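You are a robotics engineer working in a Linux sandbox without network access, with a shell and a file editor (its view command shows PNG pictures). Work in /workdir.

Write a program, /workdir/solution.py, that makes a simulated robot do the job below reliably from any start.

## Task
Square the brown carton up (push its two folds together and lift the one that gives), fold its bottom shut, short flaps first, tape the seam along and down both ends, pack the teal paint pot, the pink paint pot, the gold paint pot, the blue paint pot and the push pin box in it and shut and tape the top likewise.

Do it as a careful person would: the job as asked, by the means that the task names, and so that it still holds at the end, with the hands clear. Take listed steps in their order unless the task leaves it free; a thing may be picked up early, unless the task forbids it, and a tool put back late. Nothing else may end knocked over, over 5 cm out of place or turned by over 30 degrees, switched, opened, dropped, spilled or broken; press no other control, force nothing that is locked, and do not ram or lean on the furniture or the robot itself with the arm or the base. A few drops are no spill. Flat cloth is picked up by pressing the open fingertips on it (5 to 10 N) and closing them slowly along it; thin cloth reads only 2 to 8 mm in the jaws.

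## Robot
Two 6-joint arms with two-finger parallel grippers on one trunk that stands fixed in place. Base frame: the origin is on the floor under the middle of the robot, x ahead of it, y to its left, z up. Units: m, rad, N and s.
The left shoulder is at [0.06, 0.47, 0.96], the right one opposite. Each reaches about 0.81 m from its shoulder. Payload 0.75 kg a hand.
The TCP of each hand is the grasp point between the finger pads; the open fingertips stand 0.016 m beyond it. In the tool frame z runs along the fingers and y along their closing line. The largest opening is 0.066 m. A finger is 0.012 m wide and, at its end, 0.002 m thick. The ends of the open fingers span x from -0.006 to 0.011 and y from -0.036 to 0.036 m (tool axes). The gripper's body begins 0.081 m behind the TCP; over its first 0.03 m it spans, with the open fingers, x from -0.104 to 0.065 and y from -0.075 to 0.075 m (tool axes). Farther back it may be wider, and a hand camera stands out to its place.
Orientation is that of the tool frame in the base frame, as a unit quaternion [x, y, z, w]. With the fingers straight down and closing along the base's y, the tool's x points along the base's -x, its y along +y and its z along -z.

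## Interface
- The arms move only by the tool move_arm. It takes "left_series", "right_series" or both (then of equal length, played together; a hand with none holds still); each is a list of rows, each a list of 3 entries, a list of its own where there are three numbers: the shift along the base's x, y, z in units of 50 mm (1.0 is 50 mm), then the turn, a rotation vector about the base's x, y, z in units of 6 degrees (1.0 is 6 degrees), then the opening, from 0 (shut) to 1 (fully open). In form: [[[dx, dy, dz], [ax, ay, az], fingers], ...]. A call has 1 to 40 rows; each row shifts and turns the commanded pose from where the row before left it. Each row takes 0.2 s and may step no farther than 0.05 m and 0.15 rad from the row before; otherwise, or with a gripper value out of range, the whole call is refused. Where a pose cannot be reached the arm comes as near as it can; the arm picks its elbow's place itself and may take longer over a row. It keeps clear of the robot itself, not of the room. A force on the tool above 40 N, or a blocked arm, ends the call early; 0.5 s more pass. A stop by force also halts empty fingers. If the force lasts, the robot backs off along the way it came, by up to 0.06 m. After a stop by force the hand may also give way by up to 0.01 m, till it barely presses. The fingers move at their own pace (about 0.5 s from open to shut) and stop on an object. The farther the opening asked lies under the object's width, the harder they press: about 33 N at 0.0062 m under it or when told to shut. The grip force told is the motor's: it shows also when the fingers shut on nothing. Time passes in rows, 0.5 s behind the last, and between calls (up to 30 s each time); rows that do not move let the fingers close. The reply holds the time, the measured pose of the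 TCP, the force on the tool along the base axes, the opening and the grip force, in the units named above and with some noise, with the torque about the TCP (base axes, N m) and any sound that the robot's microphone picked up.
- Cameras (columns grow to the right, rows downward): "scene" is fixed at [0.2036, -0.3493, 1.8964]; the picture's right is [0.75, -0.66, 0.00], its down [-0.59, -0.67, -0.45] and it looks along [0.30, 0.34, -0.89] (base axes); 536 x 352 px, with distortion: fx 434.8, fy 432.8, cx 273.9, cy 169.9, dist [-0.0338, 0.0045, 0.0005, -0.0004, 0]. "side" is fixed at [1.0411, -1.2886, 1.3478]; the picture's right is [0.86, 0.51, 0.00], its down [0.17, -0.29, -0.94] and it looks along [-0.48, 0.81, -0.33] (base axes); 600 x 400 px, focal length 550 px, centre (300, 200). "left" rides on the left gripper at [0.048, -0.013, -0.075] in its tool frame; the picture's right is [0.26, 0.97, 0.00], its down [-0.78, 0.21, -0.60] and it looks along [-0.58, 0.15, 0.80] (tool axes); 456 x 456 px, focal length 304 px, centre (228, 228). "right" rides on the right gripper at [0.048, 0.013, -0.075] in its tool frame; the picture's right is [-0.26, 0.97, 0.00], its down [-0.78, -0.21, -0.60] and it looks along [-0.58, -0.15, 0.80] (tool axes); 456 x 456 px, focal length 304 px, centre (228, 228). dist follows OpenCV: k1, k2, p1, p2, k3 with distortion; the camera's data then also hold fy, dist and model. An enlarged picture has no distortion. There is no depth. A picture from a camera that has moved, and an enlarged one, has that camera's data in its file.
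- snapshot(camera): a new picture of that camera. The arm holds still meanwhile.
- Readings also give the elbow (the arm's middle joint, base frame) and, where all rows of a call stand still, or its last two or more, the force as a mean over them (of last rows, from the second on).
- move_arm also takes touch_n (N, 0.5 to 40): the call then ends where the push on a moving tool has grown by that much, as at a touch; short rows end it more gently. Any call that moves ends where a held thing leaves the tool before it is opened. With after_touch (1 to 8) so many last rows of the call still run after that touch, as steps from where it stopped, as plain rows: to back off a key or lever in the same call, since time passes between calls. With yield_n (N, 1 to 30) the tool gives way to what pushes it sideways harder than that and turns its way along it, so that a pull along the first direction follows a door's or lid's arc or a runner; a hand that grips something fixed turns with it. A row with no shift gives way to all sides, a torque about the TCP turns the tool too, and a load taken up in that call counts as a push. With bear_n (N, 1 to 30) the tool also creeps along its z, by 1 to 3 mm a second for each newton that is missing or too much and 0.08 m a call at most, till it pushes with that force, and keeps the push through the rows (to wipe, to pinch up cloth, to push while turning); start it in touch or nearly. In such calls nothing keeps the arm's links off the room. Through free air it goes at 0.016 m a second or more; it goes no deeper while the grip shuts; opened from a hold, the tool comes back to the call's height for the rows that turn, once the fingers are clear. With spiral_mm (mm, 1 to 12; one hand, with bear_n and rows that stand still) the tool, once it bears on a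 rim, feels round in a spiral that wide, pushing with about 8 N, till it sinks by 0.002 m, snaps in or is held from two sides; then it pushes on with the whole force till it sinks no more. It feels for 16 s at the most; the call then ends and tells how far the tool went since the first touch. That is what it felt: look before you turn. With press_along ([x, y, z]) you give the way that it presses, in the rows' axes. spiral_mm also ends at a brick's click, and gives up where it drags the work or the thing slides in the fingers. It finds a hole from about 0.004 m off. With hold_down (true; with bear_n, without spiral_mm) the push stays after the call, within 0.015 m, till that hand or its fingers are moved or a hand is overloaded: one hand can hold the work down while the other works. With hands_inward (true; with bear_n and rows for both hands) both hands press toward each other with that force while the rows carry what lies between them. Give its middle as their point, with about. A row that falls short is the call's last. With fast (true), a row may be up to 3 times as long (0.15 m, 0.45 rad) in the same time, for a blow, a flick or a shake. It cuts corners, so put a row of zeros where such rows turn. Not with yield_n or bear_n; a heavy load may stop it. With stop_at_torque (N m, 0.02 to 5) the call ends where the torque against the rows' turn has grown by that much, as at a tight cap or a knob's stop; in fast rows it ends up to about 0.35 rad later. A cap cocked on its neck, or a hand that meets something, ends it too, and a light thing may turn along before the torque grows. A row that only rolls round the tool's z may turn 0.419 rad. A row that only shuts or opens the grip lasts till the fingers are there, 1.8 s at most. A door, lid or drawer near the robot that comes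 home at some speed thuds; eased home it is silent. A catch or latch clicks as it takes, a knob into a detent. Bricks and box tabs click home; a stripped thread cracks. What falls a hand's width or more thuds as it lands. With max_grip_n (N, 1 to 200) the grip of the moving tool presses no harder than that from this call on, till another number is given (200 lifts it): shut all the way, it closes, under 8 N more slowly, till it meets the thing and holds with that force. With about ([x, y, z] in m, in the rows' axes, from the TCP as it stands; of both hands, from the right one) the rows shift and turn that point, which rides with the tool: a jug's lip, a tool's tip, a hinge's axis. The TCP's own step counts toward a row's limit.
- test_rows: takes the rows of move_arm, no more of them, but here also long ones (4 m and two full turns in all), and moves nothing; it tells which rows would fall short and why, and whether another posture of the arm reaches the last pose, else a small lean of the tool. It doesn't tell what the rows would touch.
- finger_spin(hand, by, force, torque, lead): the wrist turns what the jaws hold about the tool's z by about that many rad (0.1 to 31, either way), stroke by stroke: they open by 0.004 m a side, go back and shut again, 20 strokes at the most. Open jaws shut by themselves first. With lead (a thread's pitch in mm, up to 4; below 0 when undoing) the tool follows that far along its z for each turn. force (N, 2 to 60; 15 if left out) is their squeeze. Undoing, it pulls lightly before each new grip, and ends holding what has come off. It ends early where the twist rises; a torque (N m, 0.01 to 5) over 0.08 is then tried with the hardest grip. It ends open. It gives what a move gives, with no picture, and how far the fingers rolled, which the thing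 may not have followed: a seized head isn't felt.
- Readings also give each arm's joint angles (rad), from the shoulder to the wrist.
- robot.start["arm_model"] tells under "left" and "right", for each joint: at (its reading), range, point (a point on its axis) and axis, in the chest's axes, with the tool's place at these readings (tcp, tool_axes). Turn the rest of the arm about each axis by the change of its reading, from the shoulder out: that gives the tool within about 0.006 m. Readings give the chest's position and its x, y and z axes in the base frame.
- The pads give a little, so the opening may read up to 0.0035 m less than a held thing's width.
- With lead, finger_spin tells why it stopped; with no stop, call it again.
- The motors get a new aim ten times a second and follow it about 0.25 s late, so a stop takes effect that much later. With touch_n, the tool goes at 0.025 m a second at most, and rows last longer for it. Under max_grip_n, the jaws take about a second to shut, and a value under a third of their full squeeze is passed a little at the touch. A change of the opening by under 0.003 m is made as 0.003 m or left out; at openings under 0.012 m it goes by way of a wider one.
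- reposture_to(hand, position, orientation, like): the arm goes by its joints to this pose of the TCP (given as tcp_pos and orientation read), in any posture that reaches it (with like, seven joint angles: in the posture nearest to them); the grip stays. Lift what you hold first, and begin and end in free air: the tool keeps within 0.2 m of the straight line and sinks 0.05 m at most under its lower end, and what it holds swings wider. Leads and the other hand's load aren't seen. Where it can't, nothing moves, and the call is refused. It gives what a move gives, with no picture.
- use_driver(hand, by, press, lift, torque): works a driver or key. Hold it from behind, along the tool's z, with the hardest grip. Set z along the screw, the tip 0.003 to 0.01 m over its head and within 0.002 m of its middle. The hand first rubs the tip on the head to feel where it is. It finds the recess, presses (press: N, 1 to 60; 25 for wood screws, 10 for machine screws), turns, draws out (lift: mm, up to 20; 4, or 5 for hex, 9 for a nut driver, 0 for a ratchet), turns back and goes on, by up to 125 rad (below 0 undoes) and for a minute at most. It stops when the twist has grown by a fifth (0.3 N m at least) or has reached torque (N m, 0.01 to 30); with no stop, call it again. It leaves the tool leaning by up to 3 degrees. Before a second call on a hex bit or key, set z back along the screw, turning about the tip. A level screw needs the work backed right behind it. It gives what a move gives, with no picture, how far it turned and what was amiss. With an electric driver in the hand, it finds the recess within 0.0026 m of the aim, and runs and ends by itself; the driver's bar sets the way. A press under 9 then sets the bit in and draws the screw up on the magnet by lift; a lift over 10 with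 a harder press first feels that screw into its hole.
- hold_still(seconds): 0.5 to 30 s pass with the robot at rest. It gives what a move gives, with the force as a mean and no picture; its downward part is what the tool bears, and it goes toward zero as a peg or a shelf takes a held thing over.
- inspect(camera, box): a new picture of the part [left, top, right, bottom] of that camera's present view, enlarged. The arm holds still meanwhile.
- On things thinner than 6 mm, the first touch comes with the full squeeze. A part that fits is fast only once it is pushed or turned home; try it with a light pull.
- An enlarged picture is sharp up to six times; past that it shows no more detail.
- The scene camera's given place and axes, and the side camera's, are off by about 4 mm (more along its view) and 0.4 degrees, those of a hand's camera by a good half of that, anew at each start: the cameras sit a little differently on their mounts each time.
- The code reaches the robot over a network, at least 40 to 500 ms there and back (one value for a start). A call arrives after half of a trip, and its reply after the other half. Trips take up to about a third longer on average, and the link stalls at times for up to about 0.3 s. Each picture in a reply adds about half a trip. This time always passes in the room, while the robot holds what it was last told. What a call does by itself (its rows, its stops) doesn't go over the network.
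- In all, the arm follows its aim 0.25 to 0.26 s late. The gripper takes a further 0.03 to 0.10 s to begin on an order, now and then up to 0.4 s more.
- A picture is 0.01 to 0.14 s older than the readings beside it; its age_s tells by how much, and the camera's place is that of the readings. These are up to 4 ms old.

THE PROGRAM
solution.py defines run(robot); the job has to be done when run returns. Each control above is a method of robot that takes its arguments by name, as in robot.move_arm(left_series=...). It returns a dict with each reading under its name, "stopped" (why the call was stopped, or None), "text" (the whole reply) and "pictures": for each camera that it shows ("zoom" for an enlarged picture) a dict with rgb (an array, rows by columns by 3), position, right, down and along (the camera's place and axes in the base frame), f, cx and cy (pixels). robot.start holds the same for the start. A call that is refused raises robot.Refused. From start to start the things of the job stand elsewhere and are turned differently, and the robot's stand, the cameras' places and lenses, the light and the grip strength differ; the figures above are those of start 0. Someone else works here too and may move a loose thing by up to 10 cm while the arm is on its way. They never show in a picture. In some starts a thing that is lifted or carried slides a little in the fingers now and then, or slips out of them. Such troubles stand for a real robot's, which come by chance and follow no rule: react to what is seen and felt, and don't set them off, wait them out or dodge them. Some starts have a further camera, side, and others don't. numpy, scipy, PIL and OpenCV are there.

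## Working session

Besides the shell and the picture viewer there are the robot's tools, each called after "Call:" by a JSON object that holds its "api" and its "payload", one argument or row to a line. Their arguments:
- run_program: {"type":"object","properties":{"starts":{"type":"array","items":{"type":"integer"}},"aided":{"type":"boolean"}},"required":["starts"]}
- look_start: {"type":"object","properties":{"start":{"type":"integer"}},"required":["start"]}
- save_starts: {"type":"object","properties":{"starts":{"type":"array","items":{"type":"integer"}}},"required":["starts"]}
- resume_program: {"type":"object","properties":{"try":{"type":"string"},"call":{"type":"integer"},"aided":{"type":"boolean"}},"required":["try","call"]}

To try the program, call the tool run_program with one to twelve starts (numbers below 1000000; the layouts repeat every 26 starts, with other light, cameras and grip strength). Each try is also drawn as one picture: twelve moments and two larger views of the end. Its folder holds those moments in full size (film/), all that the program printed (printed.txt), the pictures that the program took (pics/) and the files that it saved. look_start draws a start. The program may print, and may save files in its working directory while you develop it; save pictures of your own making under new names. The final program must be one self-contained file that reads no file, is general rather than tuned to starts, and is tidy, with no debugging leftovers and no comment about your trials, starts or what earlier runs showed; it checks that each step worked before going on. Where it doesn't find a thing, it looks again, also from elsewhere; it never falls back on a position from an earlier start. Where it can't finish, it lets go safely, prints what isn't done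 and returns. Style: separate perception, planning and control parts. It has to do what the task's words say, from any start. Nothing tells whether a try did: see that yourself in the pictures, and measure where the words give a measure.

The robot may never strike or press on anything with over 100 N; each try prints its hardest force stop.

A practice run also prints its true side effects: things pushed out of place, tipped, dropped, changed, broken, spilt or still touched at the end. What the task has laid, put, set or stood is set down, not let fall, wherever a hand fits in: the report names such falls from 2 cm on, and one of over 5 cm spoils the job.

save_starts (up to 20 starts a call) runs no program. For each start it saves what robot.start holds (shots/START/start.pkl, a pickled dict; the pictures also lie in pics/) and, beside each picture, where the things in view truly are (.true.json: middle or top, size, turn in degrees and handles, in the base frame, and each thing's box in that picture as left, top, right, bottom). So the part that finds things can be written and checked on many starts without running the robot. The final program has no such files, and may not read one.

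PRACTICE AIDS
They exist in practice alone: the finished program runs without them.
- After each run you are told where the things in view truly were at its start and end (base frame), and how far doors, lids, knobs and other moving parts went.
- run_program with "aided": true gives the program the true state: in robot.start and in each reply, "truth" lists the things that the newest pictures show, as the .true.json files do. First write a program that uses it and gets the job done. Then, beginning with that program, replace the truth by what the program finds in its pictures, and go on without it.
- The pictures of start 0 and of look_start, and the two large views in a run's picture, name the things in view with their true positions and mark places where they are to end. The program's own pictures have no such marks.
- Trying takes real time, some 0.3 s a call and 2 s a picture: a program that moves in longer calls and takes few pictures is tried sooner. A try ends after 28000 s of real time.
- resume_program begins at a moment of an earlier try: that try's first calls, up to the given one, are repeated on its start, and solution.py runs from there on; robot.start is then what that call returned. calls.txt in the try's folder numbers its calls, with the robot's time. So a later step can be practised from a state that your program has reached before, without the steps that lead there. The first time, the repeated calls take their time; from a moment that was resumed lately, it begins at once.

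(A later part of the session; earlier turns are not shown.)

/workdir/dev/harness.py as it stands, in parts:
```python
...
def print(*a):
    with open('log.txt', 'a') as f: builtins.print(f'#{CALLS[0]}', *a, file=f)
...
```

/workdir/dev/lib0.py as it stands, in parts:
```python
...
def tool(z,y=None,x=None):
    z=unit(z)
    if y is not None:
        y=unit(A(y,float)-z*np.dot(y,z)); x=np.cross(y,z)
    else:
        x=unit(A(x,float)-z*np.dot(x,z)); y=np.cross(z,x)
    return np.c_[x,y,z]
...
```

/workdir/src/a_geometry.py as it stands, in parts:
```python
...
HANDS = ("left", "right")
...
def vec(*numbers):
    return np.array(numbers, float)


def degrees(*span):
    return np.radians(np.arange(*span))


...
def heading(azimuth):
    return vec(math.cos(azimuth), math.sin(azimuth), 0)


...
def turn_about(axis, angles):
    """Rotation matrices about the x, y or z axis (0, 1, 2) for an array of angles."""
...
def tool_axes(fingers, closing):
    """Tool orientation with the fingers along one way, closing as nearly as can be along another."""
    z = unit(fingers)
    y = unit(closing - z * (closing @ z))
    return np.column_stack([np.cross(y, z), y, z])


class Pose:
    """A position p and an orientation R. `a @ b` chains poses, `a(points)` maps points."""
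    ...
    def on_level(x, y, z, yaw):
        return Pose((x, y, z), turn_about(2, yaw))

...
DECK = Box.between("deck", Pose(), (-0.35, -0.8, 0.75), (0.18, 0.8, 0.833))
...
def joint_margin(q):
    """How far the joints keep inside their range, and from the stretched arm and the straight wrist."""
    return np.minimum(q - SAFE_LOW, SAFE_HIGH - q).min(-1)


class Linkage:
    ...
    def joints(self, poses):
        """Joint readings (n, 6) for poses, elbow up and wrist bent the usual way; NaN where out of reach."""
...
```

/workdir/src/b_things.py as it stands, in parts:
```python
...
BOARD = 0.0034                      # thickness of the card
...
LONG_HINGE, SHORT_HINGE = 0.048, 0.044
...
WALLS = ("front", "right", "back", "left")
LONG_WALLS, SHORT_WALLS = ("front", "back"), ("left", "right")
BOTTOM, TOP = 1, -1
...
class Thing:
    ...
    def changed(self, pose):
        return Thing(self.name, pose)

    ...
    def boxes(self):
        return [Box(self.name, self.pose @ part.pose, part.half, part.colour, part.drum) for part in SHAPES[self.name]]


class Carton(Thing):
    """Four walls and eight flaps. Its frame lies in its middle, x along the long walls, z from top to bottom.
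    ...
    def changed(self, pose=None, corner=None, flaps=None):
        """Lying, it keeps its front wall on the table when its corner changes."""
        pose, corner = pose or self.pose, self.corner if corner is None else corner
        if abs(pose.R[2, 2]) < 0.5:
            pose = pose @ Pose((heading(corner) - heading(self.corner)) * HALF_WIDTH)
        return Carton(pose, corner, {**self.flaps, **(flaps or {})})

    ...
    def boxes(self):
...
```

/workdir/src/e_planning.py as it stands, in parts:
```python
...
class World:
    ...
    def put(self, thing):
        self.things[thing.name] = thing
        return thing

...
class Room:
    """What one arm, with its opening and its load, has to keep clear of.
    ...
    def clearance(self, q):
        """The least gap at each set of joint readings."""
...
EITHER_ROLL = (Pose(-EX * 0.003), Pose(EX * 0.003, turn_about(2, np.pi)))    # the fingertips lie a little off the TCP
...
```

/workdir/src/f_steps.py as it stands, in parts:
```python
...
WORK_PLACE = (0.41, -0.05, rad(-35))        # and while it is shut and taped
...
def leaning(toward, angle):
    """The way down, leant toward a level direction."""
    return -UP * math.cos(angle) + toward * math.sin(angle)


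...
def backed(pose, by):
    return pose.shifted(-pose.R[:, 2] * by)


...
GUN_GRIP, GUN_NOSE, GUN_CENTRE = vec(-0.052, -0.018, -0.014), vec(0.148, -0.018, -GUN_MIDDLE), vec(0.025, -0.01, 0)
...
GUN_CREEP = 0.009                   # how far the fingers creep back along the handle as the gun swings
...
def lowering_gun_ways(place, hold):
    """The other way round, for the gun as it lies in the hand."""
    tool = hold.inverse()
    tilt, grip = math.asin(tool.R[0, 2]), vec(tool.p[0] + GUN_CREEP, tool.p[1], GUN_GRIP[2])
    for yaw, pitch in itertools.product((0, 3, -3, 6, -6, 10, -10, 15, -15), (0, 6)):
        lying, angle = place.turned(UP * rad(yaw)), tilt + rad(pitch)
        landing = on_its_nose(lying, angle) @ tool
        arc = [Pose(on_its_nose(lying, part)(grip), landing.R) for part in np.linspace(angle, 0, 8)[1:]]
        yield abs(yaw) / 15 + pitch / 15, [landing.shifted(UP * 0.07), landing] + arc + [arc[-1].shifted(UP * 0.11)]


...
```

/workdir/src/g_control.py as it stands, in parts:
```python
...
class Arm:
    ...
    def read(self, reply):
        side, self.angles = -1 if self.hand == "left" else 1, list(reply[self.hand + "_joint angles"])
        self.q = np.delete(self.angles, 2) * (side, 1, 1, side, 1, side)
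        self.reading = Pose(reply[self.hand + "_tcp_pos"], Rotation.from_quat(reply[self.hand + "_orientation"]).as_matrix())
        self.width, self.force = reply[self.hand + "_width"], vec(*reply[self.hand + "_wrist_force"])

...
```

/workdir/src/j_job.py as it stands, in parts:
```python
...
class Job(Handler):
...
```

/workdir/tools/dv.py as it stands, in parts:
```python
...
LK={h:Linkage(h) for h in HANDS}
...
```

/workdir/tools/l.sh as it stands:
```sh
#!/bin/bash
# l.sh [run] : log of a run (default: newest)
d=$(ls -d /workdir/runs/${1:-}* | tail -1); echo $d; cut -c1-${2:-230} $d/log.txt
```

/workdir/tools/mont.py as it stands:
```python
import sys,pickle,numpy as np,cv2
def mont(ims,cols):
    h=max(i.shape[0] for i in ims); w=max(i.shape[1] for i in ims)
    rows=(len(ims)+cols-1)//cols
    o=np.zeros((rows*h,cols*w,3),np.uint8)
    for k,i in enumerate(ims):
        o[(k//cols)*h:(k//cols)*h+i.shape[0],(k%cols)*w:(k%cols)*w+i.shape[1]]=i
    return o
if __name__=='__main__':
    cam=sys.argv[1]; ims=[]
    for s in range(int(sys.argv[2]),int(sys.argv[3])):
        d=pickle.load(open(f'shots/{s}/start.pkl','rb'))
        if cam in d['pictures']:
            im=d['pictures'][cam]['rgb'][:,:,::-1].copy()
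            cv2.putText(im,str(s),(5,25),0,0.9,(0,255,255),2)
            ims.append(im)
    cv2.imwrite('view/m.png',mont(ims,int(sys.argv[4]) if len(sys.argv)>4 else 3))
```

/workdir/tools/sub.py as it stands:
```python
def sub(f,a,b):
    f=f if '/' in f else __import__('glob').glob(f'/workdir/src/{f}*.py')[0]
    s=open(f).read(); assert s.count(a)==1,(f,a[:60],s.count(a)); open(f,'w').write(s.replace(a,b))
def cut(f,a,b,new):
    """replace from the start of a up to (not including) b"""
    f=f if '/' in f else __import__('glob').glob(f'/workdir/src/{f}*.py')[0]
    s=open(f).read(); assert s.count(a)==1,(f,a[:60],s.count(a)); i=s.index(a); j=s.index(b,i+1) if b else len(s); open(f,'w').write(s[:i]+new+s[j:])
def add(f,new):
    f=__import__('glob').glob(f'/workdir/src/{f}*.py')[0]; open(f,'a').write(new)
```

```bash
cd /workdir; cat src/j_job.py; cat dev/harness.py; cat tools/b.sh tools/lt.sh; cat dev/t6.py
```

```text
# ======================================================================================
# Control: the steps of the job
# ======================================================================================

ALL_FLAPS = {(wall, end): 0.06 for wall in WALLS for end in (BOTTOM, TOP)}


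class Job(Handler):

    @property
    def carton(self):
        return self.world[CARTON]

    def make_room(self):
        start = self.carton.wall_frame("front")
        gap = start.gap_to(flat_carton(*FLAT_PLACE, self.world.table).wall_frame("front"))
        swept = [cuboid((-0.105, -0.01, -0.124), (0.255, 0.1, 0.124), frame=start.moved(gap * share)) for share in (0.1, 0.4, 0.7, 1)]
        self.clear_space(WORK_SPACE + swept)

    def lay_straight(self):
        """Slides the flat carton to where both hands get at its folds."""
        goal = flat_carton(*FLAT_PLACE, self.world.table)

        def done():
            gap = self.carton.pose.gap_to(goal.pose)
            return np.linalg.norm(gap[:2]) < 0.02 and abs(gap[5]) < rad(4)

        def slide():
            ways = self.approach(CARTON, lambda: self.plan_both(
                lambda hand: sliding_ways(self.carton, goal, hand), 0, ["table"], [CARTON]), 0)
            self.rig.follow({arm: way[:1] for arm, way in ways.items()})
            self.rig.press({arm: -UP * 6 for arm in ways})
            self.rig.follow({arm: way[1:-1] for arm, way in ways.items()}, 0.008)
            self.rig.press({arm: NO_PUSH for arm in ways})
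            self.rig.follow({arm: way[-1:] for arm, way in ways.items()})
            self.world.put(goal)
            self.look_again(CARTON, *self.arms)

        self.persist("laying the carton straight", done, slide)

    def open_out(self):
        """Pushes the two folds together and lifts the one that gives."""
        slants = itertools.cycle(np.radians((39, 34, 42)))

        def squeeze():
            self.lay_straight()
            slant = next(slants)
            ways = self.approach(CARTON, lambda: self.plan_both(
                lambda hand: [(0, fold_way(self.carton, hand, slant))], FOLD_OPENING, ["table"], [CARTON], EITHER_ROLL[:1]), FOLD_OPENING)
            flat, across = self.carton, self.carton.wall_frame("front").R[:, 0]
            self.rig.follow({arm: way[:1] for arm, way in ways.items()}, 0.012)
            self.rig.follow({arm: way[1:2] for arm, way in ways.items()}, 0.004, pushes={arm: -UP * 2 for arm in ways})
            self.rig.press({self.left: -UP * 7})
            went = level(self.rig.bear({self.right: -across * 5 - UP * 2})[self.right])
            self.rig.press({self.left: across * 9 - UP * 7, self.right: -across * 9 - UP})
            print("z", mm([arm.pose.p[2] for arm in ways]), mm([arm.target.p[2] for arm in ways]), mm(went))
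            ways[self.right] = [pose.shifted(went) for pose in ways[self.right]]
            for reached, corner in enumerate(SQUARING[1:], 2):
                force = np.interp(corner, (rad(16), rad(42)), (15, 3))
                self.rig.follow({arm: [way[reached]] for arm, way in ways.items()}, 0.005,
                                pushes={self.left: across * force - UP * 7, self.right: -across * force})
                span = np.linalg.norm(self.right.pose.p - self.left.pose.p) - np.linalg.norm(self.right.target.p - self.left.target.p)
                print("span", dg(corner), mm(span), TRUE.get("brown carton left wall",{}).get("now"))
                if rad(20) < corner < rad(50) and not -0.016 < span < 0.007:
                    break
            self.rig.wait(2)
            self.rig.follow({arm: way[reached:0:-1][:5] for arm, way in ways.items()}, pushes={arm: NO_PUSH for arm in ways})
            self.rig.follow({self.left: [self.left.target.shifted(UP * 0.03 - across * 0.03)],
                             self.right: [self.right.target.shifted(UP * 0.01 + across * 0.05)]})
            self.world.put(flat.changed(corner=rad(32)))
            self.look_again(CARTON, *self.arms, corner=0.15, or_else=[flat])

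        self.persist("opening the carton out", lambda: self.carton.corner > rad(22), squeeze, 5)

    def stand_up(self):
        """Lifts the carton by its upper bottom flap and stands it on its open top."""
        def lift():
            self.park(self.left)
            pinch, lifted, over, landing, end, clear = self.approach(CARTON, lambda: {
                self.right: self.plan(self.right, raising_ways(self.carton), RAISE_OPENING, without=[CARTON])}, RAISE_OPENING)[self.right]
            lying = self.carton
            self.rig.follow({self.right: [pinch]})
            self.right.opening = 0
            self.rig.follow({self.right: [pinch, lifted]}, 0.03)
            self.rig.wait(3)
            self.rig.follow({self.right: [over]})
            self.rig.follow({self.right: [landing, end]}, 0.006)
            self.rig.grip({self.right: PINCH_OPENING})
            self.rig.follow({self.right: [clear]})
            self.world.put(standing_carton(*STAND_PLACE, self.world.table, HUNG_CORNER))
            self.look_again(CARTON, self.right, corner=0.2, flaps=ALL_FLAPS, or_else=[lying])

        self.persist("standing the carton up", lambda: self.carton.pose.R[2, 2] > 0.9, lift)

    def steer(self, walls, place, bends=()):
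        """Takes the carton by two opposite upright flaps, bends it to some corner angles and carries it to a place."""
        def plan():
            cartons = carried(self.carton, place, bends)
            return self.plan_both(lambda hand: steering_ways(cartons, wall_for(cartons[-1], walls, hand)), PINCH_OPENING, without=[CARTON])

        ways = self.approach(CARTON, plan, PINCH_OPENING, corner=0.05, flaps=ALL_FLAPS)
        self.rig.follow({arm: way[:1] for arm, way in ways.items()})
        self.rig.grip({arm: 0 for arm in ways})
        self.rig.follow({arm: way[1:-1] for arm, way in ways.items()}, 0.012, 0.06)
        self.rig.grip({arm: PINCH_OPENING for arm in ways})
        self.rig.follow({arm: way[-1:] for arm, way in ways.items()})
        self.world.put(carried(self.carton, place, bends)[-1])
        self.look_again(CARTON, *self.arms, corner=0.12, flaps=ALL_FLAPS)

    def push_flaps(self, ways, pushes, steps):
        """Drives hands through some steps of their ways, each pushing along its own row of directions."""
        for i in steps:
            lag = self.rig.drive({arm: ways[arm][i] for arm in pushes}, {arm: pushes[arm][i] for arm in pushes}, 12)
            print(i, mm(lag), [round(float(np.linalg.norm(a.push)), 1) for a in self.arms], angles_(), TRUE.get("brown carton", {}).get("centre"))
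            if lag > 0.02:
                raise Trouble("the flaps jam")

    def let_spring(self, ways, farthest):
        """Takes the hands back along their ways, and sees how far the flaps, which were bent so far, have sprung back."""
        side_(self, self.carton.pose.p + UP * .05, .2)
        self.rig.press({arm: NO_PUSH for arm in ways})
        count = min(map(len, ways.values())) * 2 // 3
        self.rig.follow({arm: way[::-1][:count] + [way[-count].shifted(UP * 0.07)] for arm, way in ways.items()})
        end = self.carton.upper_end
        self.world.put(self.carton.changed(flaps={(wall, end): sprung_back(angle) for wall, angle in farthest.items()}))
        self.look_again(CARTON, *self.arms, corner=0.03, flaps={(wall, end): 0.25 for wall in WALLS})

    def fold_pair(self, walls, farthest):
        """Pushes two opposite upper flaps at once, inward or outward as far as an angle."""
        moving = [(wall, self.carton.upper_end) for wall in walls]
        angles = folding_angles(self.carton, walls, farthest)
        ways = self.approach(CARTON, lambda: self.plan_both(
            lambda hand: folding_ways(self.carton, wall_for(self.carton, walls, hand), angles), 0, walls, moving),
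            0, corner=0.03, flaps={flap: 0.1 for flap in moving})
        self.rig.follow({arm: way[:1] for arm, way in ways.items()}, 0.012)
        pushes = {arm: folding_pushes(self.carton, wall_for(self.carton, walls, arm.hand), angles) for arm in ways}
        self.push_flaps(ways, pushes, range(1, len(angles)))
        self.let_spring(ways, {wall: farthest for wall in walls})

    def press_shut(self, arm, wall, bracing):
        """Pushes an upper long flap shut with one hand, and gives its way. The other hand keeps its place, pushing along `bracing`."""
        flap, other = (wall, self.carton.upper_end), self.rig.other(arm)
        angles = folding_angles(self.carton, [wall], np.pi / 2)
        way = self.approach(CARTON, lambda: {arm: self.plan(
            arm, folding_ways(self.carton, wall, angles), 0, WALLS, [(each, flap[1]) for each in SHORT_WALLS + (wall,)], other.balls)},
            0, flaps={flap: 0.2})[arm]
        self.rig.follow({arm: way[:1]}, 0.012)
        pushes = {arm: folding_pushes(self.carton, wall, angles)}
        if bracing is not None:
            pushes[other] = [bracing] * len(way)
        self.push_flaps({arm: way, other: [other.target] * len(way)}, pushes, range(1, len(way)))
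        self.world.put(self.carton.changed(flaps={flap: np.pi / 2}))
        return way

    def fold_long_flaps(self):
        """The left hand rolls one long flap over while the right holds the short ones down; then both are pressed shut."""
        end, left, right = self.carton.upper_end, self.left, self.right
        first, second = (wall_for(self.carton, LONG_WALLS, hand) for hand in HANDS)
        moving = [(wall, end) for wall in SHORT_WALLS + (first,)]

        def plan():
            angles = np.linspace(self.carton.flaps[first, end], ROLLED, 7)
            return self.plan_both(lambda hand: rolling_ways(self.carton, first, angles) if hand == "left"
                                  else holding_ways(self.carton, second, len(angles)), (ROLL_OPENING, FULL_OPENING), SHORT_WALLS, moving)

        ways = self.approach(CARTON, plan, (ROLL_OPENING, FULL_OPENING), corner=0.03, flaps={(wall, end): 0.1 for wall in WALLS})
        self.rig.follow({left: ways[left][:1]}, 0.012)
        self.rig.grip({left: 0})
        self.rig.drive({right: ways[right][0]}, {right: -UP}, 8)
        self.rig.follow({left: ways[left][1:-1]}, 0.006)
        print(angles_(), TRUE.get("brown carton", {}).get("centre"))
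        side_(self, self.carton.pose.p + UP * .05, .2)
        self.rig.follow({right: ways[right][-1:]}, pushes={right: NO_PUSH})
        self.world.put(self.carton.changed(flaps={**dict.fromkeys(moving, rad(88)), (first, end): ROLLED}))
        ways[right] = self.press_shut(right, second, self.carton.wall_frame(first).R[:, 1])
        self.rig.press({left: NO_PUSH, right: -UP * 14})
        self.rig.grip({left: ROLL_OPENING / 2})
        self.rig.follow({left: ways[left][-1:]})
        self.world.put(self.carton.changed(flaps={(first, end): sprung_back(ROLLED)}))
        ways[left] = self.press_shut(left, first, None)
        self.rig.press({arm: -UP * 10 for arm in ways}, 8)
        self.let_spring(ways, dict.fromkeys(LONG_WALLS, np.pi / 2))

    # Taping

    def take_gun(self):
        """Grips the gun's handle lightly, so that the gun swings nose down as it is raised, and then firmly."""
        arm = self.right
        way = self.approach(GUN, lambda: {arm: self.plan(
            arm, raising_gun_ways(self.world[GUN]), GUN_OPENING, ["table"], [GUN], rolls=AS_GIVEN)}, GUN_OPENING)[arm]
        self.rig.follow({arm: way[:1]}, 0.012)
        self.rig.bear({arm: -UP * 2})
        way = [pose.shifted(UP * (arm.pose.p[2] + 0.0015 - way[0].p[2])) for pose in way]
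        self.rig.follow({arm: way[:1]}, 0.001, pushes={arm: NO_PUSH})
        self.rig.grip({arm: 0}, 10)
        self.check_hold(arm, GUN)
        self.rig.follow({arm: way[1:-1]}, 0.012, pushes={arm: UP * 2})
        self.rig.grip({arm: 0})
        self.gun_place = self.world.things.pop(GUN).pose
        self.hold_gun(way[-2].inverse() @ on_its_nose(self.gun_place, GUN_TILT) @ Pose(EX * GUN_CREEP))
        self.rig.follow({arm: way[-1:]}, 0.012, pushes={arm: NO_PUSH})
        self.check_hold(arm, GUN)

    def hold_gun(self, hold):
        arm, self.hold = self.right, hold
        arm.load, arm.weight, arm.centre, arm.contact = filling(Thing(GUN, hold).boxes()), GUN_WEIGHT, hold(GUN_CENTRE), hold(ROLLER)

    def look_at_gun(self, *views):
        """Measures how the gun lies in the right hand, with the scene camera and in some further views."""
        arm = self.right
        self.check_hold(arm, GUN)
        gun = Thing(GUN, arm.pose @ self.hold)
        views = [view for view in views if view] + [self.rig.scene_view(gun.pose.p, 0.22)]
        gun, fit = measure(views, gun, self.world.boxes(), gun.slips_in(arm.pose, 0.008, 0.06))
        if fit.share < 0.28:
            raise Trouble("the gun does not lie in the hand as it should")
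        self.hold_gun(arm.pose.inverse() @ gun.pose)

    def return_gun(self):
        """Sets the gun's nose down where it lay and lets it swing flat."""
        arm = self.right

        def plan():
            way = best_way(self.room(arm, touching=["table"]).carrying(NO_LOAD), lowering_gun_ways(self.gun_place, self.hold), arm.goal, rolls=AS_GIVEN)
            if way is None:
                raise Trouble("the gun cannot be put back")
            return way

        way = plan()
        self.travel(arm, way[0])
        print(gun_true_(self))
        self.look_at_gun()
        print(gun_true_(self))
        way = plan()
        self.rig.follow({arm: way[:2]}, 0.008)
        self.check_hold(arm, GUN)
        arm.unload()
        self.rig.grip({arm: 0}, 10)
        self.rig.follow({arm: way[2:-1]}, 0.012)
        self.rig.grip({arm: GUN_OPENING})
        self.rig.follow({arm: way[-1:]})
        self.world.put(Thing(GUN, self.gun_place))
        self.look_again(GUN, arm)

    def gun_balls(self, seam, places):
        """The balls that the right arm and the gun fill at some places of the seam."""
        q = self.right.linkage.joints([seam.gun_at(place) @ self.hold.inverse() for place in places])
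        if not joint_margin(q).min() > 0:
            raise Trouble("the gun cannot be led along the seam")
        middles, radii = self.right.linkage.balls(q, self.right.width, self.right.load)
        return middles.reshape(-1, 3), np.tile(radii, len(q))

    def roll_tape(self, seam, until):
        """Presses the roller on, step by step from where it is found to be, and draws it as far as a place of the seam.

        The gun rocks in the fingers as it is pressed, so its hold is corrected by what each flat face tells.
        """
        arm, pull, place = self.right, 2.0, -np.inf
        for _ in range(36):
            self.check_hold(arm, GUN)
            roller = arm.pose(arm.contact)
            place = max(place, seam.nearest(roller))
            middle, outward, _ = seam.at(place)
            print("tape", m0(place), m0(seam.frame.inverse()(arm.pose(arm.contact))), round(pull, 1), m0(arm.width), gun_true_(self, seam))
            if not seam.is_near_edge(place):
                self.hold_gun(self.hold.shifted(outward @ arm.pose.R * ((middle - roller) @ outward)))
            if place > until - 0.003:
                return
            ahead = min(place + (0.008 if seam.is_near_edge(place) else 0.016), until + 0.003)
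            _, outward, onward = seam.at(place - 0.002)
            press = ROLLER_PRESS * (0.55 if seam.is_near_edge(ahead) else 1)
            self.rig.follow({arm: [seam.gun_at(ahead) @ self.hold.inverse()]}, 0.008, pushes={arm: onward * pull - outward * press})
            pull = np.clip(pull + 0.4 * arm.missing(seam.at(ahead)[2])[1], 0, 6)
        raise Trouble("the gun sticks")

    def tape_stroke(self):
        """Holds the flaps shut with the left hand and draws the tape up the far end, along the seam and down the near end."""
        left, right, end = self.left, self.right, self.carton.upper_end
        flaps = [(wall, end) for wall in WALLS]
        seam = Seam(self.carton)
        self.travel(right, seam.gun_at(Seam.START, 0.045).shifted(UP * 0.02) @ self.hold.inverse())
        self.look_at_gun(self.glance(left, right.pose(self.hold((0.07, 0, 0))), 0.3, 0.15, leaning(seam.frame.R[:, 0], rad(65))))
        print("free", m0(seam.frame.inverse()(right.pose(right.contact))), gun_true_(self, seam), gun_true_(self))
        hanging = self.hold
        astride = self.approach(CARTON, lambda: {left: self.plan(
            left, astride_ways(Seam(self.carton)), FULL_OPENING, WALLS, flaps, self.gun_balls(Seam(self.carton), (Seam.START, -0.12, Seam.CAUGHT)))},
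            FULL_OPENING, flaps=dict.fromkeys(flaps, 0.1))[left]
        self.rig.follow({left: astride}, 0.008, pushes={left: -UP * 8})
        self.rig.press({left: -UP * HOLD_DOWN})
        self.world.put(self.carton.changed(flaps=dict.fromkeys(flaps, np.pi / 2)))
        seam = Seam(self.look_again(CARTON, left, corner=0.02))
        self.rig.follow({right: [seam.gun_at(Seam.START, 0.012) @ self.hold.inverse()]}, 0.01)
        self.rig.settle(right)
        self.rig.sounds.clear()
        print("free", m0(seam.frame.inverse()(right.pose(right.contact))), gun_true_(self, seam), gun_true_(self))
        self.rig.follow({right: [seam.gun_at(Seam.START) @ self.hold.inverse()]}, 0.002, pushes={right: -seam.frame.R[:, 0] * ROLLER_PRESS})
        side_(self, self.carton.pose.p + UP * .05, .2)
        self.roll_tape(seam, Seam.CAUGHT)
        side_(self, self.carton.pose.p + UP * .05, .2)

        self.rig.press({left: NO_PUSH})
        self.rig.follow({left: [backed(left.target, 0.04)]})
        way = self.plan(left, side_hold_ways(seam), 0, WALLS, flaps, self.gun_balls(seam, np.linspace(Seam.CAUGHT, Seam.END, 8)))
        self.travel(left, way[0], 0)
        self.rig.follow({left: way[1:]}, 0.008)
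        self.rig.press({left: -UP * HOLD_DOWN})
        seam = Seam(self.look_again(CARTON, left))
        self.roll_tape(seam, Seam.OVER)
        self.hold_gun(hanging)
        self.roll_tape(seam, Seam.END)
        side_(self, self.carton.pose.p + UP * .05, .2)
        for k, pitch in enumerate(degrees(-57, -19, 7), 1):
            self.rig.follow({right: [seam.gun_at(Seam.END + 0.002 * k, 0, pitch) @ self.hold.inverse()]}, 0.008,
                            pushes={right: seam.frame.R[:, 0] * ROLLER_PRESS - UP * 3})
            print("cut", dg(pitch), mm(seam.frame.inverse()(right.pose(right.contact))), gun_true_(self, seam))
            if any("snap" in sound for sound in self.rig.sounds):
                break
        self.rig.press({right: NO_PUSH})
        away = seam.gun_at(Seam.END, 0.03, pitch) @ self.hold.inverse()
        self.rig.follow({right: [away, away.shifted(UP * 0.09)]}, 0.01)
        self.rig.press({left: NO_PUSH})
        self.rig.follow({left: way[:1]})
        side_(self, self.carton.pose.p + UP * .05, .2)


# ---------------------------------------------------------------- development harness
import builtins, glob, io, pickle, time, traceback
np.set_printoptions(precision=3, suppress=True, linewidth=200)
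CALLS = [0]; TRUE = {}; REC = []; JOB = [None]
def print(*a):
    with open('log.txt', 'a') as f: builtins.print(f'#{CALLS[0]}', *a, file=f)
def mm(v): return ' '.join(f'{x*1e3:.1f}' for x in np.ravel(v))
def m0(v): return ' '.join(f'{x*1e3:.0f}' for x in np.ravel(v))
def dg(v): return ' '.join(f'{math.degrees(x):.1f}' for x in np.ravel(v))
def angles():
    t = TRUE.get('brown carton inside', {})
    return 'TRUE ' + ' '.join(n.split()[2][0] + n.split()[3][0].upper() + f"={t['now']:.0f}" for n, t in sorted(TRUE.items()) if 'now' in t and t['fresh'] and abs(t['now']) > 1 and 'back wall' not in n)
class Spy:
    def __init__(s, r): s._r = r; s.start = r.start; s.Refused = r.Refused
    def __getattr__(s, n):
        f = getattr(s._r, n)
        def g(**kw):
            CALLS[0] += 1; r = f(**kw)
            if 'truth' in r:
                for t in TRUE.values(): t['fresh'] = False
                TRUE.update({t['name']: {**t, 'fresh': True} for t in r['truth']})
            ex = [l for l in r['text'].split('\n') if l.startswith('heard')]
            if ex or r.get('stopped'): print('   ', *ex, r.get('stopped') or '')
            if n == 'move_arm' and JOB[0]:
                for a in JOB[0].arms:
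                    if a.hand + '_series' in kw:
                        a.read(r); REC.append((CALLS[0], a.hand, a.goal, a.q, a.nominal.joints([a.aim])[0], a.heading, a.push, a.force, r[a.hand + '_wrist_torque'], len(kw[a.hand + '_series'])))
                        if VERBOSE[0]:
                            g = a.target.gap_to(a.pose)
                            print('     ', a.hand[0], 'p', ' '.join(f'{x*1e3:.0f}' for x in a.pose.p), '| off', mm(g[:3]), '|', dg(g[3:]), '| push', a.push.round(0), 'F', a.force.round(0), 'w', mm(a.width))
                if VERBOSE[0] > 1: print('     ', angles())
            return r
        return g
VERBOSE = [0]
class P(pickle.Pickler):
    def persistent_id(s, o):
        if isinstance(o, Spy): return 'robot'
        if isinstance(o, type) and globals().get(o.__name__) is o: return o.__name__
class U(pickle.Unpickler):
    def persistent_load(s, i): return s.robot if i == 'robot' else globals()[i]
def checkpoint(job, tag):
    with open(f'cp_{tag}_{CALLS[0]}.pkl', 'wb') as f: P(f).dump((job, TRUE))
    print('== checkpoint', tag, '|', angles())
def restore(robot, run, tag):
    f = sorted(glob.glob(f'/workdir/runs/{run}*/cp_{tag}_*.pkl'))[0]
    u = U(open(f, 'rb')); u.robot = robot; job, t = u.load(); TRUE.update(t); CALLS[0] = int(f.split('_')[-1][:-4]); return job
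TNAME = {GUN: 'red tape gun', CARTON: 'brown carton', LEAFLET: 'carton leaflet'}
def compare(thing):
    t = TRUE.get(TNAME.get(thing.name, thing.name))
    if thing.name == CARTON:
        fl = ' '.join(w[0] + 'TB'[e > 0] + f'={math.degrees(a):.0f}' for (w, e), a in sorted(thing.flaps.items()) if abs(a) > .02)
        f = thing.wall_frame('front')
        return f'EST corner {dg(thing.corner)} {fl} front {mm(f.p)} yaw {dg(f.yaw)} | {angles()} front {t and (t["centre"], t["yaw"], t["tilt"])}'
    return f'EST {thing.name} {mm(thing.pose.p)} yaw {dg(thing.pose.yaw)} TRUE {t and (t["centre"], t["yaw"], t["tilt"], t["fresh"])}'
_measure = measure
def measure(views, thing, *a, **k):
    out, fit = _measure(views, thing, *a, **k)
    print('   measure', f'share {fit.share:.2f} of {fit.seen}', compare(out))
    if DRAW[0] > 1:
        with open(f'm_{CALLS[0]:03d}_{thing.name[:4]}.pkl', 'wb') as f: P(f).dump((views, thing, a, k, TRUE))
    if DRAW[0]:
        for i, v in enumerate(views):
            im = np.clip(v.rgb[..., ::-1] * 300, 0, 255).astype('uint8').copy()
            o = Outline(v, v.pose, Boxes(out.boxes() + [Box(b.name, b.pose, b.half, None, b.drum) for b in a[0]]))
            if len(o.index):
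                for p, inner, d, c in zip(o.pixels, o.inner, *o.search(v, np.full(len(o.index), 4.))):
                    cv2.circle(im, tuple(int(round(x * 8)) for x in p), 10, ((255, 128, 0) if inner else (0, 255, 0)) if abs(d) < 2 and c > .15 else (0, 0, 255), -1, cv2.LINE_AA, 3)
            cv2.imwrite(f'fit_{CALLS[0]:03d}_{thing.name[:4]}{i}.png', im)
    return out, fit
DRAW = [1]
def side(job, point, radius, cam='side'):
    P0 = job.rig.pics.get(cam)
    if P0 is None: return
    v = View(P0, camera_pose(P0)); px, d = v.project(vec(*point)); k = radius * v.focal / d
    job.rig.robot.inspect(camera=cam, box=[int(x) for x in (*np.clip(px - k, 0, v.size - 20), *np.clip(px + k, 20, v.size))])
def run(robot):
    robot = Spy(robot); t0 = time.process_time()
    if RESUME: job = restore(robot, *RESUME)
    else:
        job = Job(robot); job.rig.pics = {k: v for k, v in robot.start['pictures'].items() if k in ('side', 'scene')}
    JOB[0] = job
    try: trial(job)
    except Exception: print(traceback.format_exc())
    print('end, cpu', round(time.process_time() - t0, 1), angles()); pickle.dump(REC, open('rec.pkl', 'wb'))
angles_ = angles
side_ = side
def gun_truth(G0):
    from scipy.optimize import least_squares
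    t = TRUE['red tape gun']; c = vec(*t['centre']); hd = vec(*t['handles'][0]) - c
    def res(v):
        G = turn(v) @ G0
        return np.r_[(G @ [-.0931, -.0176, 0] - hd) / .0006, (math.degrees(math.acos(np.clip(G[2, 2], -1, 1))) - t['tilt']) / .4, wrap(math.atan2(G[1, 0], G[0, 0]) - rad(t['yaw'])) * math.hypot(G[0, 0], G[1, 0]) / .006, v * .5]
    return Pose(c, turn(least_squares(res, np.zeros(3)).x) @ G0)
def gun_true_(job, seam=None):
    if not TRUE.get('red tape gun', {}).get('fresh'): return ''
    est = job.right.pose @ job.hold; g = gun_truth(est.R); h = g.inverse() @ job.right.pose
    out = f'| hold {mm(h.p)} rot {dg(rotvec_of(h.R @ np.diag([1., -1, -1])))}'
    if seam:
        t = TRUE['brown carton']; yaw = rad(t['yaw']); c = vec(*t['centre']); f = Pose.on_level(*c + heading(yaw + np.pi / 2) * (HALF_WIDTH + BOARD / 2) + UP * (LONG_HINGE + BOARD / 2), yaw)
        if np.linalg.norm(f.p - seam.frame.p) > .05: f = Pose.on_level(*c - heading(yaw + np.pi / 2) * (HALF_WIDTH + BOARD / 2) + UP * (LONG_HINGE + BOARD / 2), yaw)
        out = f'| T {m0(f.inverse()(g(ROLLER)))} psi {math.degrees(math.atan2(-g.R[:, 0] @ seam.frame.R[:, 0], -g.R[2, 0])):.0f} C {m0(f.p[:2])} {t["yaw"]:.0f}'
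    else: out += f' EST {mm(job.hold.inverse().p)} rot {dg(rotvec_of(job.hold.inverse().R @ np.diag([1., -1, -1])))}'
    return out
#!/bin/bash
# build a development version: b.sh trialfile
cd /workdir; cat src/*.py dev/harness.py dev/$1.py > solution.py; python3 -m py_compile solution.py && python3 -m pyflakes solution.py 2>/dev/null | grep -v redefinition; true
#!/bin/bash
/workdir/tools/l.sh "$1" ${2:-150} | sed 's/ *heard: rip.*/ rip/' | awk '{if ($2=="rip") printf "r "; else print}' | head -${3:-70}
RESUME=('092_start4','long')
def trial(job):
    DRAW[0]=1
    job.take_gun(); print(gun_true_(job), mm(job.right.width)); checkpoint(job,'gun')
    job.tape_stroke(); checkpoint(job,'taped')
    job.return_gun(); checkpoint(job,'returned')
```

```bash
cd /workdir; cat tools/dry2.py tools/dry_extra.py tools/dv.py; cat tools/l.sh; ls runs | tail -5
```

```text
"""kinematic dry run: dry2.py 'layouts' step step ..."""
exec(open('/workdir/tools/dv.py').read())
import traceback
START=pickle.load(open('/workdir/shots/20/start.pkl','rb'))
class Fake:
    start=START; Refused=KeyError
STAT={}
def play(self,tracks,pushes=None,**o):
    job=JOB[0]; STAT['calls']=STAT.get('calls',0)+1; STAT['rows']=STAT.get('rows',0)+len(next(iter(tracks.values())))
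    Q={a:np.array(tracks[a]) if a in tracks else a.goal[None] for a in job.arms}
    for arm,t in tracks.items():
        t=np.array(t); arm.goal=arm.q=t[-1]; arm.push=(pushes or {}).get(arm,arm.push)
        STAT['m'+arm.hand[0]]=min(STAT.get('m'+arm.hand[0],9),joint_margin(t).min())
        arm.width=arm.opening if arm.opening>0 else WIDTH(arm)
        B=job.world.boxes(); m,r=arm.linkage.balls(t,arm.width,arm.load); d=(Boxes(B).distance(m)-r[:,None]).min(0)
        nf=FINGER_BALLS+len(arm.load)
        for k,b in enumerate(B):
            n=b.name if b.name in job.world.things or b.name in('deck','table') else 'carton'
            own=n=='table' or n=='carton' or (n!='deck' and np.linalg.norm(job.world[n].pose.p-job.world[n].pose.p*0-arm.pose.p)<(.2 if n==GUN else .09)) or n==HELD.get(arm)
            if n=='carton' and not CARTON_TOO[0]: continue
            g=d[nf:,k].min() if own else d[:,k].min(); key=arm.hand[0]+':'+n[:4]
            if g<.012: STAT[key]=min(STAT.get(key,9),g)
    g=ball_gap(*(a.linkage.balls(Q[a],a.width,a.load) for a in job.arms)).min()
    if g<.02: STAT['arms']=min(STAT.get('arms',9),g)
HELD={}; CARTON_TOO=[False]
def WIDTH(arm):
    job=JOB[0]
    if arm in HELD and (len(arm.load) or HELD[arm]==GUN and arm.width==.022): return .022 if HELD[arm]==GUN else .05
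    for n in ITEMS:
        if np.linalg.norm(job.world[n].pose.p+UP*.03-arm.pose.p)<.02: HELD[arm]=n; return .05
    if GUN in job.world.things and np.linalg.norm(job.world[GUN].pose((-.046,-.018,-.014))-arm.pose.p)<.03: HELD[arm]=GUN; return .022
    return .003
Rig.play=play; Rig.wait=lambda s,t:None; Rig.anchor=lambda s:None
Rig.hand_view=lambda s,a:None; Rig.scene_view=lambda s,*a:None
bare_table=lambda v,s:np.ones(len(s),bool)
Worker.look_again=lambda s,name,*a,**k:s.world[name]
JOB=[None]
if os.path.exists('tools/dry_extra.py'): exec(open('tools/dry_extra.py').read())
def dry(s,steps):
    job=JOB[0]=Job(Fake()); job.world=layout(s); job.park(); out=f'{s:2d}'
    for st in steps:
        STAT.clear(); t0=time.time(); quiet=st.startswith('_'); st=st.lstrip('_')
        try: eval('job.'+st+('' if '(' in st else '()'),{**globals(),'job':job})
        except Trouble as e: out+=f' | {st} TROUBLE {e}'; break
        if not quiet: out+=f' | {st[:9]} {time.time()-t0:.0f}s '+' '.join(f'{k} {v:.2f}' if k in('ml','mr') else f'{k} {v}' if k in ('calls','rows') else f'{k} {v*1e3:.0f}' for k,v in STAT.items() if k!='rows')
    print(out); return job
if __name__=='__main__':
    for s in (LAYOUTS if sys.argv[1]=='all' else eval(sys.argv[1]+',')): dry(s,sys.argv[2:])
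side_=side=lambda *a,**k:None; angles_=lambda:''; TRUE={}; m0=mm=dg=lambda v:''
import builtins
def print(*a):
    if a and a[0] not in ('','z','span'): builtins.print(*a)
def stood(job,corner=34): job.world.put(standing_carton(*STAND_PLACE,.74,rad(corner)))
def upright(job,place=None):
    place=place or WORK_PLACE
    job.world.put(Carton(Pose.on_level(*place[:2],.74+LONG_HINGE+BOARD/2,place[2])@Pose(R=turn_about(0,np.pi)),np.pi/2,{(w,e):np.pi/2*(e==BOTTOM) for w in WALLS for e in (1,-1)}))
Job.stood=stood; Job.upright=upright
def flaps(job,**k): job.world.put(job.carton.changed(flaps={(w,job.carton.upper_end):rad(a) for w,a in k.items()}))
def at(job,place): job.world.put(standing_carton(*place,.74))
Job.flaps=flaps; Job.at=at
_p=print
def print(*a):
    if a and not isinstance(a[0],int): _p(*a)
gun_true_=lambda *a:''
Job.look_at_gun=lambda s,*a:None
def print(*a):
    if a and not isinstance(a[0],int) and a[0] not in ('tape','cut') and a[-1] is not None: _p(*a)
def both(job): job.take_gun(); job.tape_stroke(); job.return_gun()
Job.both=both
"""helpers for offline work with the sources"""
import sys,pickle,json,glob,time,os
sys.path.insert(0,'/workdir/tools')
from mont import mont
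for f in sorted(glob.glob('/workdir/src/*.py')): exec(compile(open(f).read(),f,'exec'))
np.set_printoptions(precision=3,suppress=True,linewidth=200)
campose=camera_pose
def truths(s):
    T={}
    for f in glob.glob(f'/workdir/shots/{s}/pics/*.true.json'):
        for t in json.load(open(f))['things']: T[t['name']]=t
    return T
def drawfit(view,cam,boxes,im=None,gain=1.2):
    im=np.clip(view.rgb[...,::-1]*255*gain,0,255).astype('uint8').copy() if im is None else im
    o=Outline(view,cam,boxes)
    if len(o.index):
        off,cl=o.search(view,np.full(len(o.index),4.))
        for p,i,d,c in zip(o.pixels,o.inner,off,cl):
            cv2.circle(im,tuple(int(round(v*8)) for v in p),10,((255,128,0) if i else (0,255,0)) if abs(d)<2 and c>.15 else (0,0,255),-1,cv2.LINE_AA,3)
    return im
def layout(s):
    D=pickle.load(open('/workdir/view/worlds.pkl','rb'))[s]; w=World()
    for n,(x,y,a) in D.items():
        w.put(flat_carton(x,y,a,.74) if n==CARTON else Thing(n,Pose.on_level(x,y,.74+GUN_MIDDLE*(n==GUN),a)))
    return w
LAYOUTS=list(range(14))+[20]
LK={h:Linkage(h) for h in HANDS}
class U_(pickle.Unpickler):
    def persistent_load(s, i): return None if i=='robot' else globals()[i]
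def load(run,pat): return U_(open(sorted(glob.glob(f'/workdir/runs/{run}*/{pat}'))[0],'rb')).load()
def show(views,thing,around,k=2,crop=True,cams=None):
    ims=[]
    for i,v in enumerate(views):
        im=cv2.resize(np.clip(v.rgb[...,::-1]*300,0,255).astype('uint8'),None,fx=k,fy=k,interpolation=cv2.INTER_CUBIC)
        o=Outline(v,cams[i] if cams else v.pose,Boxes(thing.boxes()+[Box(b.name,b.pose,b.half,None,b.drum) for b in around]))
        if len(o.index):
            for p,inn,d,c in zip(o.pixels,o.inner,*o.search(v,np.full(len(o.index),4.))):
                cv2.circle(im,tuple(int(round(((x+.5)*k-.5)*8)) for x in p),12,((255,128,0) if inn else (0,255,0)) if abs(d)<2 and c>.15 else (255,0,255) if inn else (0,0,255),-1,cv2.LINE_AA,3)
            if crop:
                lo=np.maximum(o.pixels.min(0)-30,0).astype(int)*k; hi=(o.pixels.max(0)+30).astype(int)*k; im=im[lo[1]:hi[1],lo[0]:hi[0]]
        ims.append(im)
    return ims
#!/bin/bash
# l.sh [run] : log of a run (default: newest)
d=$(ls -d /workdir/runs/${1:-}* | tail -1); echo $d; cut -c1-${2:-230} $d/log.txt
098_start4
099_start4
100_start4
101_start4
102_start4
```

```bash
cd /workdir; cat > /tmp/e1.py <<'EOF'
from sub import *
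sub('f',"vec(tool.p[0] + GUN_CREEP, tool.p[1], GUN_GRIP[2])","vec(tool.p[0] - 0.004, tool.p[1], GUN_GRIP[2])")
sub('j','''class Job(Handler):

''','''class Job(Handler):

    def __init__(self, robot):
        super().__init__(robot)
        self.hold = self.gun_place = None

''')
add('b','''

def upright_carton(x, y, yaw, table):
    """The carton standing on its shut bottom."""
    pose = Pose.on_level(x, y, table + LONG_HINGE + BOARD / 2, yaw) @ Pose(R=turn_about(0, np.pi))
    return Carton(pose, np.pi / 2, {(wall, end): np.pi / 2 * (end == BOTTOM) for wall in WALLS for end in (BOTTOM, TOP)})
''')
EOF
PYTHONPATH=tools python3 /tmp/e1.py
cat > tools/pk1.py <<'EOF'
exec(open('/workdir/tools/dv.py').read())
def study(place,sl,ss,h=.036,op=.06):
    c=upright_carton(*place,.74); c=c.changed(flaps={(w,TOP):rad(sl if w in LONG_WALLS else ss) for w in WALLS})
    fr=Pose.on_level(*place[:2],.747,place[2]); B=[b for b in c.boxes() if b.name in WALLS or b.name[1]==TOP]
    Ls=np.arange(-.075,.076,.015); Ws=np.arange(.045,-.046,-.015)
    out={}
    for hand in HANDS:
        room=Room(LK[hand],op,B+[DECK]); M=np.full((len(Ws),len(Ls)),-99.); A=np.zeros_like(M)
        for lean in (0,10,20,30):
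            for az in degrees(0,360,15):
                ax=tool_axes(leaning(heading(az),rad(lean)),heading(az+np.pi/2))
                for roll in EITHER_ROLL:
                    P=[Pose(fr((l,w,h)),ax)@roll for w in Ws for l in Ls]
                    q=room.linkage.joints(P); q2=room.linkage.joints([backed(p,.18) for p in P]); ok=(joint_margin(q)>.05)&(joint_margin(q2)>.0)
                    g=np.full(len(P),-99.)
                    if ok.any(): g[ok]=room.clearance(q[ok])*1e3
                    g=g.reshape(M.shape); A=np.where(g>M,lean,A); M=np.maximum(M,g)
        out[hand]=M
    print('place',np.round(place[:2],2),round(math.degrees(place[2])),'splay',sl,ss)
    for a,b in zip(out['left'],out['right']): print(' '.join(f'{x:3.0f}' for x in a),' | ',' '.join(f'{x:3.0f}' for x in b))
for pl in [WORK_PLACE,(.38,0,0),(.36,0,rad(-90)),(.36,-.02,rad(-58))]:
    study(pl,-20,0)
study((.36,0,rad(-90)),-20,-20)
EOF
OMP_NUM_THREADS=1 python3 tools/pk1.py
```

```text
place [ 0.41 -0.05] -35 splay -20 0
-12 -13 -13 -10  -9  -2 -11 -11 -13 -13 -23  |   -7  -7   1   7  12  12  11   4  -2  -3 -10
-12 -12 -13 -10  -2   4   4  -7  -7 -14 -99  |   -2   4   7  11  11   8  10  10  10   3  -6
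 -9 -10 -11  -0   2   7   2   2  -6 -12 -99  |   -1   2   2  11  11  11   9   9   8   4  -2
 -9 -12 -11   1   7   2   2  -2  -2 -10 -99  |   -2   0   4   7  11  11   8   7   4   0  -2
 -9 -11 -11  -2   5  11   7  -1  -1 -99 -99  |   -4  -2  -0   3   7   7   5   2   2  -1  -1
-12 -11 -12  -7   3   8  11   7  -4 -99 -99  |  -10  -7  -7  -5  -5  -5  -5  -5  -5  -6  -6
-12 -11 -12  -8  -4   7   1  -7 -99 -99 -99  |  -12 -10 -11  -6  -4  -4  -4  -4 -12 -13 -12
place [0.38 0.  ] 0 splay -20 0
-12 -12 -13  -8  -8  -8  -8  -8 -13 -12 -12  |   -9  -5   2   6  12  13  12   6   2  -5  -9
-12 -11 -11  -3  -1   1   1   1   1   1   1  |    1   3  10  13  13   6  13  13  10   3   1
 -6  -6  -3   4   5   7   7   7   3   2   0  |   -1   0   5   9  10  10  10   9   5   2   0
 -4  -3   1   9   9   9   9   5   7   4   1  |   -4  -3   1   9   9   9   9   5   7   4   1
 -1   0   5   9  10  10  10   9   5   2   0  |   -6  -6  -3   4   5   7   7   7   3   2   0
  1   3  10  13  13   6  13  13  10   3   1  |  -12 -11 -11  -3  -1   1   1   1   1   1   1
 -9  -5   2   6  12  13  12   6   2  -5  -9  |  -12 -12 -13  -8  -8  -8  -8  -8 -13 -12 -12
place [0.36 0.  ] -90 splay -20 0
 -9 -10   2   6  12  13  12   6   2  -5  -9  |   -9  -5   2   6  12  13  12   6   2 -10  -9
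 -3   3   3  13  13   6  13  13  10   3  -7  |   -7   3  10  13  13   6  13  13   3   3  -3
 -1  -0   5   9  10  10  10   9   3   2   0  |    0   2   3   9  10  10  10   9   5  -0  -1
 -4  -3   1   9   9   9   9   5   7   4   1  |    1   4   7   5   9   9   9   9   1  -3  -4
 -6  -0  -3   4   5  10   8   8   5   2   0  |    0   2   5   8   8  10   5   4  -3  -0  -6
-12  -9  -8  -3  -1   6  10  10  10   3   1  |    1   3  10  10  10   6  -1  -3  -8  -9 -12
-12 -12  -9  -5  -5   2   2  -5  -5  -5  -9  |   -9  -5  -5  -5   2   2  -5  -5  -9 -12 -12
place [ 0.36 -0.02] -58 splay -20 0
-11 -11  -9  -5  10   8   8   7   2  -6  -6  |  -11  -4   1   4  10  12  12   7   2  -6  -6
-11 -10  -9  -4   3   6  12  12   9   4   0  |   -0   2  10  12  12   7  12  12   9   4   0
 -8 -10  -3   5   6  11  11  11   4   2   2  |   -1   3   6   8   9  11  11  11   4   2   2
 -8 -10   0   8   7  10  10   4   1   1  -6  |   -2   3   6   8   8  10  10   8   6  -3  -3
 -8 -10  -4   2   4   9   9   8   6   3  -1  |    2   2   4   7   7   7   6   5   6  -1  -5
-12 -11  -7  -2   1   7  12  12  10   2  -0  |    0   0  -1   2   2   2  -0  -1  -1  -8 -11
-11 -11 -10  -2   1  10  10   4   1  -4 -12  |  -11 -11 -10  -5  -5  -5  -5  -5  -9 -11 -12
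place [0.36 0.  ] -90 splay -20 -20
 -5   1   5   9  13  13  13   9   5   1  -5  |   -5   1   5   9  13  13  13   9   5   1  -5
 -3  10  13  13  13  13  13  13  13  10   1  |    1  10  13  13  13  13  13  13  13  10  -3
  0   5   9  10  10  10  10  10   9   5   3  |    3   5   9  10  10  10  10  10   9   5   0
 -4   7   6   9   9   9   9   9   7   7   4  |    4   7   7   9   9   9   9   9   6   7  -4
 -4   5   4   4   8  10   8   8   8   5   3  |    3   5   8   8   8  10   8   4   4   5  -4
 -9  -2  -3  -2   4  13  10  10  10  10   1  |    1  10  10  10  10  13   4  -2  -3  -2  -9
-13  -9  -5  -5  -1   2   2  -5  -5  -5  -5  |   -5  -5  -5  -5   2   2  -1  -5  -5  -9 -13
```

```bash
cd /workdir; python3 - <<'EOF'
s=open('tools/pk1.py').read()
s=s[:s.index('for pl in')].replace("Ls=np.arange(-.075,.076,.015); Ws=np.arange(.045,-.046,-.015)","Ls=np.array([-.07,-.06,-.05,0,.05,.06,.07]); Ws=np.array([.036,.028,0,-.028,-.036])").replace("(0,10,20,30)","(0,8,16,24,32)").replace("degrees(0,360,15)","degrees(0,360,10)")
s+='''
for pl in [(.38,0,rad(-90)),(.375,-.02,rad(-70)),(.375,-.02,rad(-58)),(.375,.02,rad(-58)),(.38,0,rad(-35)),(.39,0,0)]:
    study(pl,-20,-20)
'''
open('tools/pk1.py','w').write(s)
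EOF
OMP_NUM_THREADS=1 python3 tools/pk1.py
cat >> tools/dry_extra.py <<'EOF'
def upright(job,place=None): job.world.put(upright_carton(*(place or WORK_PLACE),.74))
Job.upright=upright
EOF
for p in '.38,0,rad(-90)' '.375,-.02,rad(-70)' '.375,0,rad(-58)' '.39,0,0'; do echo $p; for st in 'fold_pair(LONG_WALLS,rad(-42))' 'fold_pair(SHORT_WALLS,rad(-42))' 'fold_pair(SHORT_WALLS,rad(125))'; do OMP_NUM_THREADS=1 python3 tools/dry2.py 20 _make_room "_upright(($p))" "$st"; done; done
```

```text
place [0.38 0.  ] -90 splay -20 -20
 -2   8  11  12  11   8   2  |    2   8  11  12  11   8  -2
  0   6  11  14  11   6   4  |    4   6  11  14  11   6   0
 -2   6   5  11   8   6   6  |    6   6   8  11   5   6  -2
 -9  -4   0  11   6   6   4  |    4   6   6  11   0  -4  -9
-12  -7  -2   8   2   2   2  |    2   2   2   8  -2  -7 -12
place [ 0.38 -0.02] -70 splay -20 -20
-11  -5   1  12  11   8   2  |    2   8  11  12  11   8   2
 -9  -4   1  14  11   6   4  |    4   6  11  14  11   6   4
 -2  -2   5  11   6   6   5  |    6   6   8  11   8   6   6
 -9  -4  -3  14   6   6   4  |    4   4   5   6   0  -4  -9
-12  -7  -2  12   8   2   2  |   -4  -2   2   3  -2  -7 -12
place [ 0.38 -0.02] -58 splay -20 -20
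-11  -6  -1  13  11   7   1  |    3   7  11  13  11   7   1
 -8  -3   1  15  10   6   5  |    5   6  12  15  10   6   5
 -1  -3   6  10   3   3   3  |    4   6   7  10   7   6   4
 -9  -4  -2  14  12   6   5  |    2   2   2   2   1  -3  -8
-12  -8  -3  12   9   7   3  |   -5  -5  -3  -1  -1  -6 -11
place [0.38 0.02] -58 splay -20 -20
 -6  -3   6  13  11   7   1  |    3   7  11  13  11   7   1
 -2   1   6  15  10   6   5  |    5   6  12  15  10   6   5
 -1   6   7  10   3   3   3  |    4   4   4  10   6  -0  -2
 -3  -1   2  14  12   6   5  |   -6  -6  -6  -2  -5 -10 -14
 -8  -3   2  12  11   7   3  |  -13 -13 -11  -6  -8 -13 -14
place [0.38 0.  ] -35 splay -20 -20
-12  -7  -2  13   9   5   1  |    1   5   9  13   9   5   1
 -8  -3   1  14   8   7   5  |    5   7  11  14  11   7   5
 -2   5   5   8   5   2   2  |    2   5   5   8   5   5   2
 -5   1   7  14  11   7   5  |  -11  -9  -5  -3  -5  -9 -11
 -5   1   8  13   9   5   1  |  -14 -13  -9  -8  -9 -13 -14
place [0.39 0.  ] 0 splay -20 -20
-12  -7  -7  -3  -4  -4  -4  |    2   8  11  12  11   8   2
 -9  -9  -6   4   4   4  -4  |    4   6  11  14  11   6   4
 -2   2   5  11   6   6   6  |   -2   2   5  11   6   6   6
  4   6  11  14  11   6   4  |   -9  -9  -6   4   4   4  -4
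  2   8  11  12  11   8   2  |  -12  -7  -7  -3  -4  -4  -4
.38,0,rad(-90)
20 | fold_pair 1s calls 12 ml 0.27 mr 0.56
20 | fold_pair 1s calls 12 ml 0.51 mr 0.63
20 | fold_pair 4s calls 19 ml 0.42 mr 0.42
.375,-.02,rad(-70)
20 | fold_pair 1s calls 12 ml 0.41 mr 0.62
20 | fold_pair 1s calls 12 ml 0.29 mr 0.63
20 | fold_pair 4s calls 19 ml 0.21 mr 0.54
.375,0,rad(-58)
20 | fold_pair 1s calls 12 ml 0.11 mr 0.63
20 | fold_pair 1s calls 12 ml 0.56 mr 0.50
20 | fold_pair 4s calls 19 ml 0.13 mr 0.20
.39,0,0
20 | fold_pair 1s calls 12 ml 0.58 mr 0.28
20 | fold_pair(SHORT_WALLS,rad(-42)) TROUBLE the two hands have no ways to go together
20 | fold_pair(SHORT_WALLS,rad(125)) TROUBLE the two hands have no ways to go together
```

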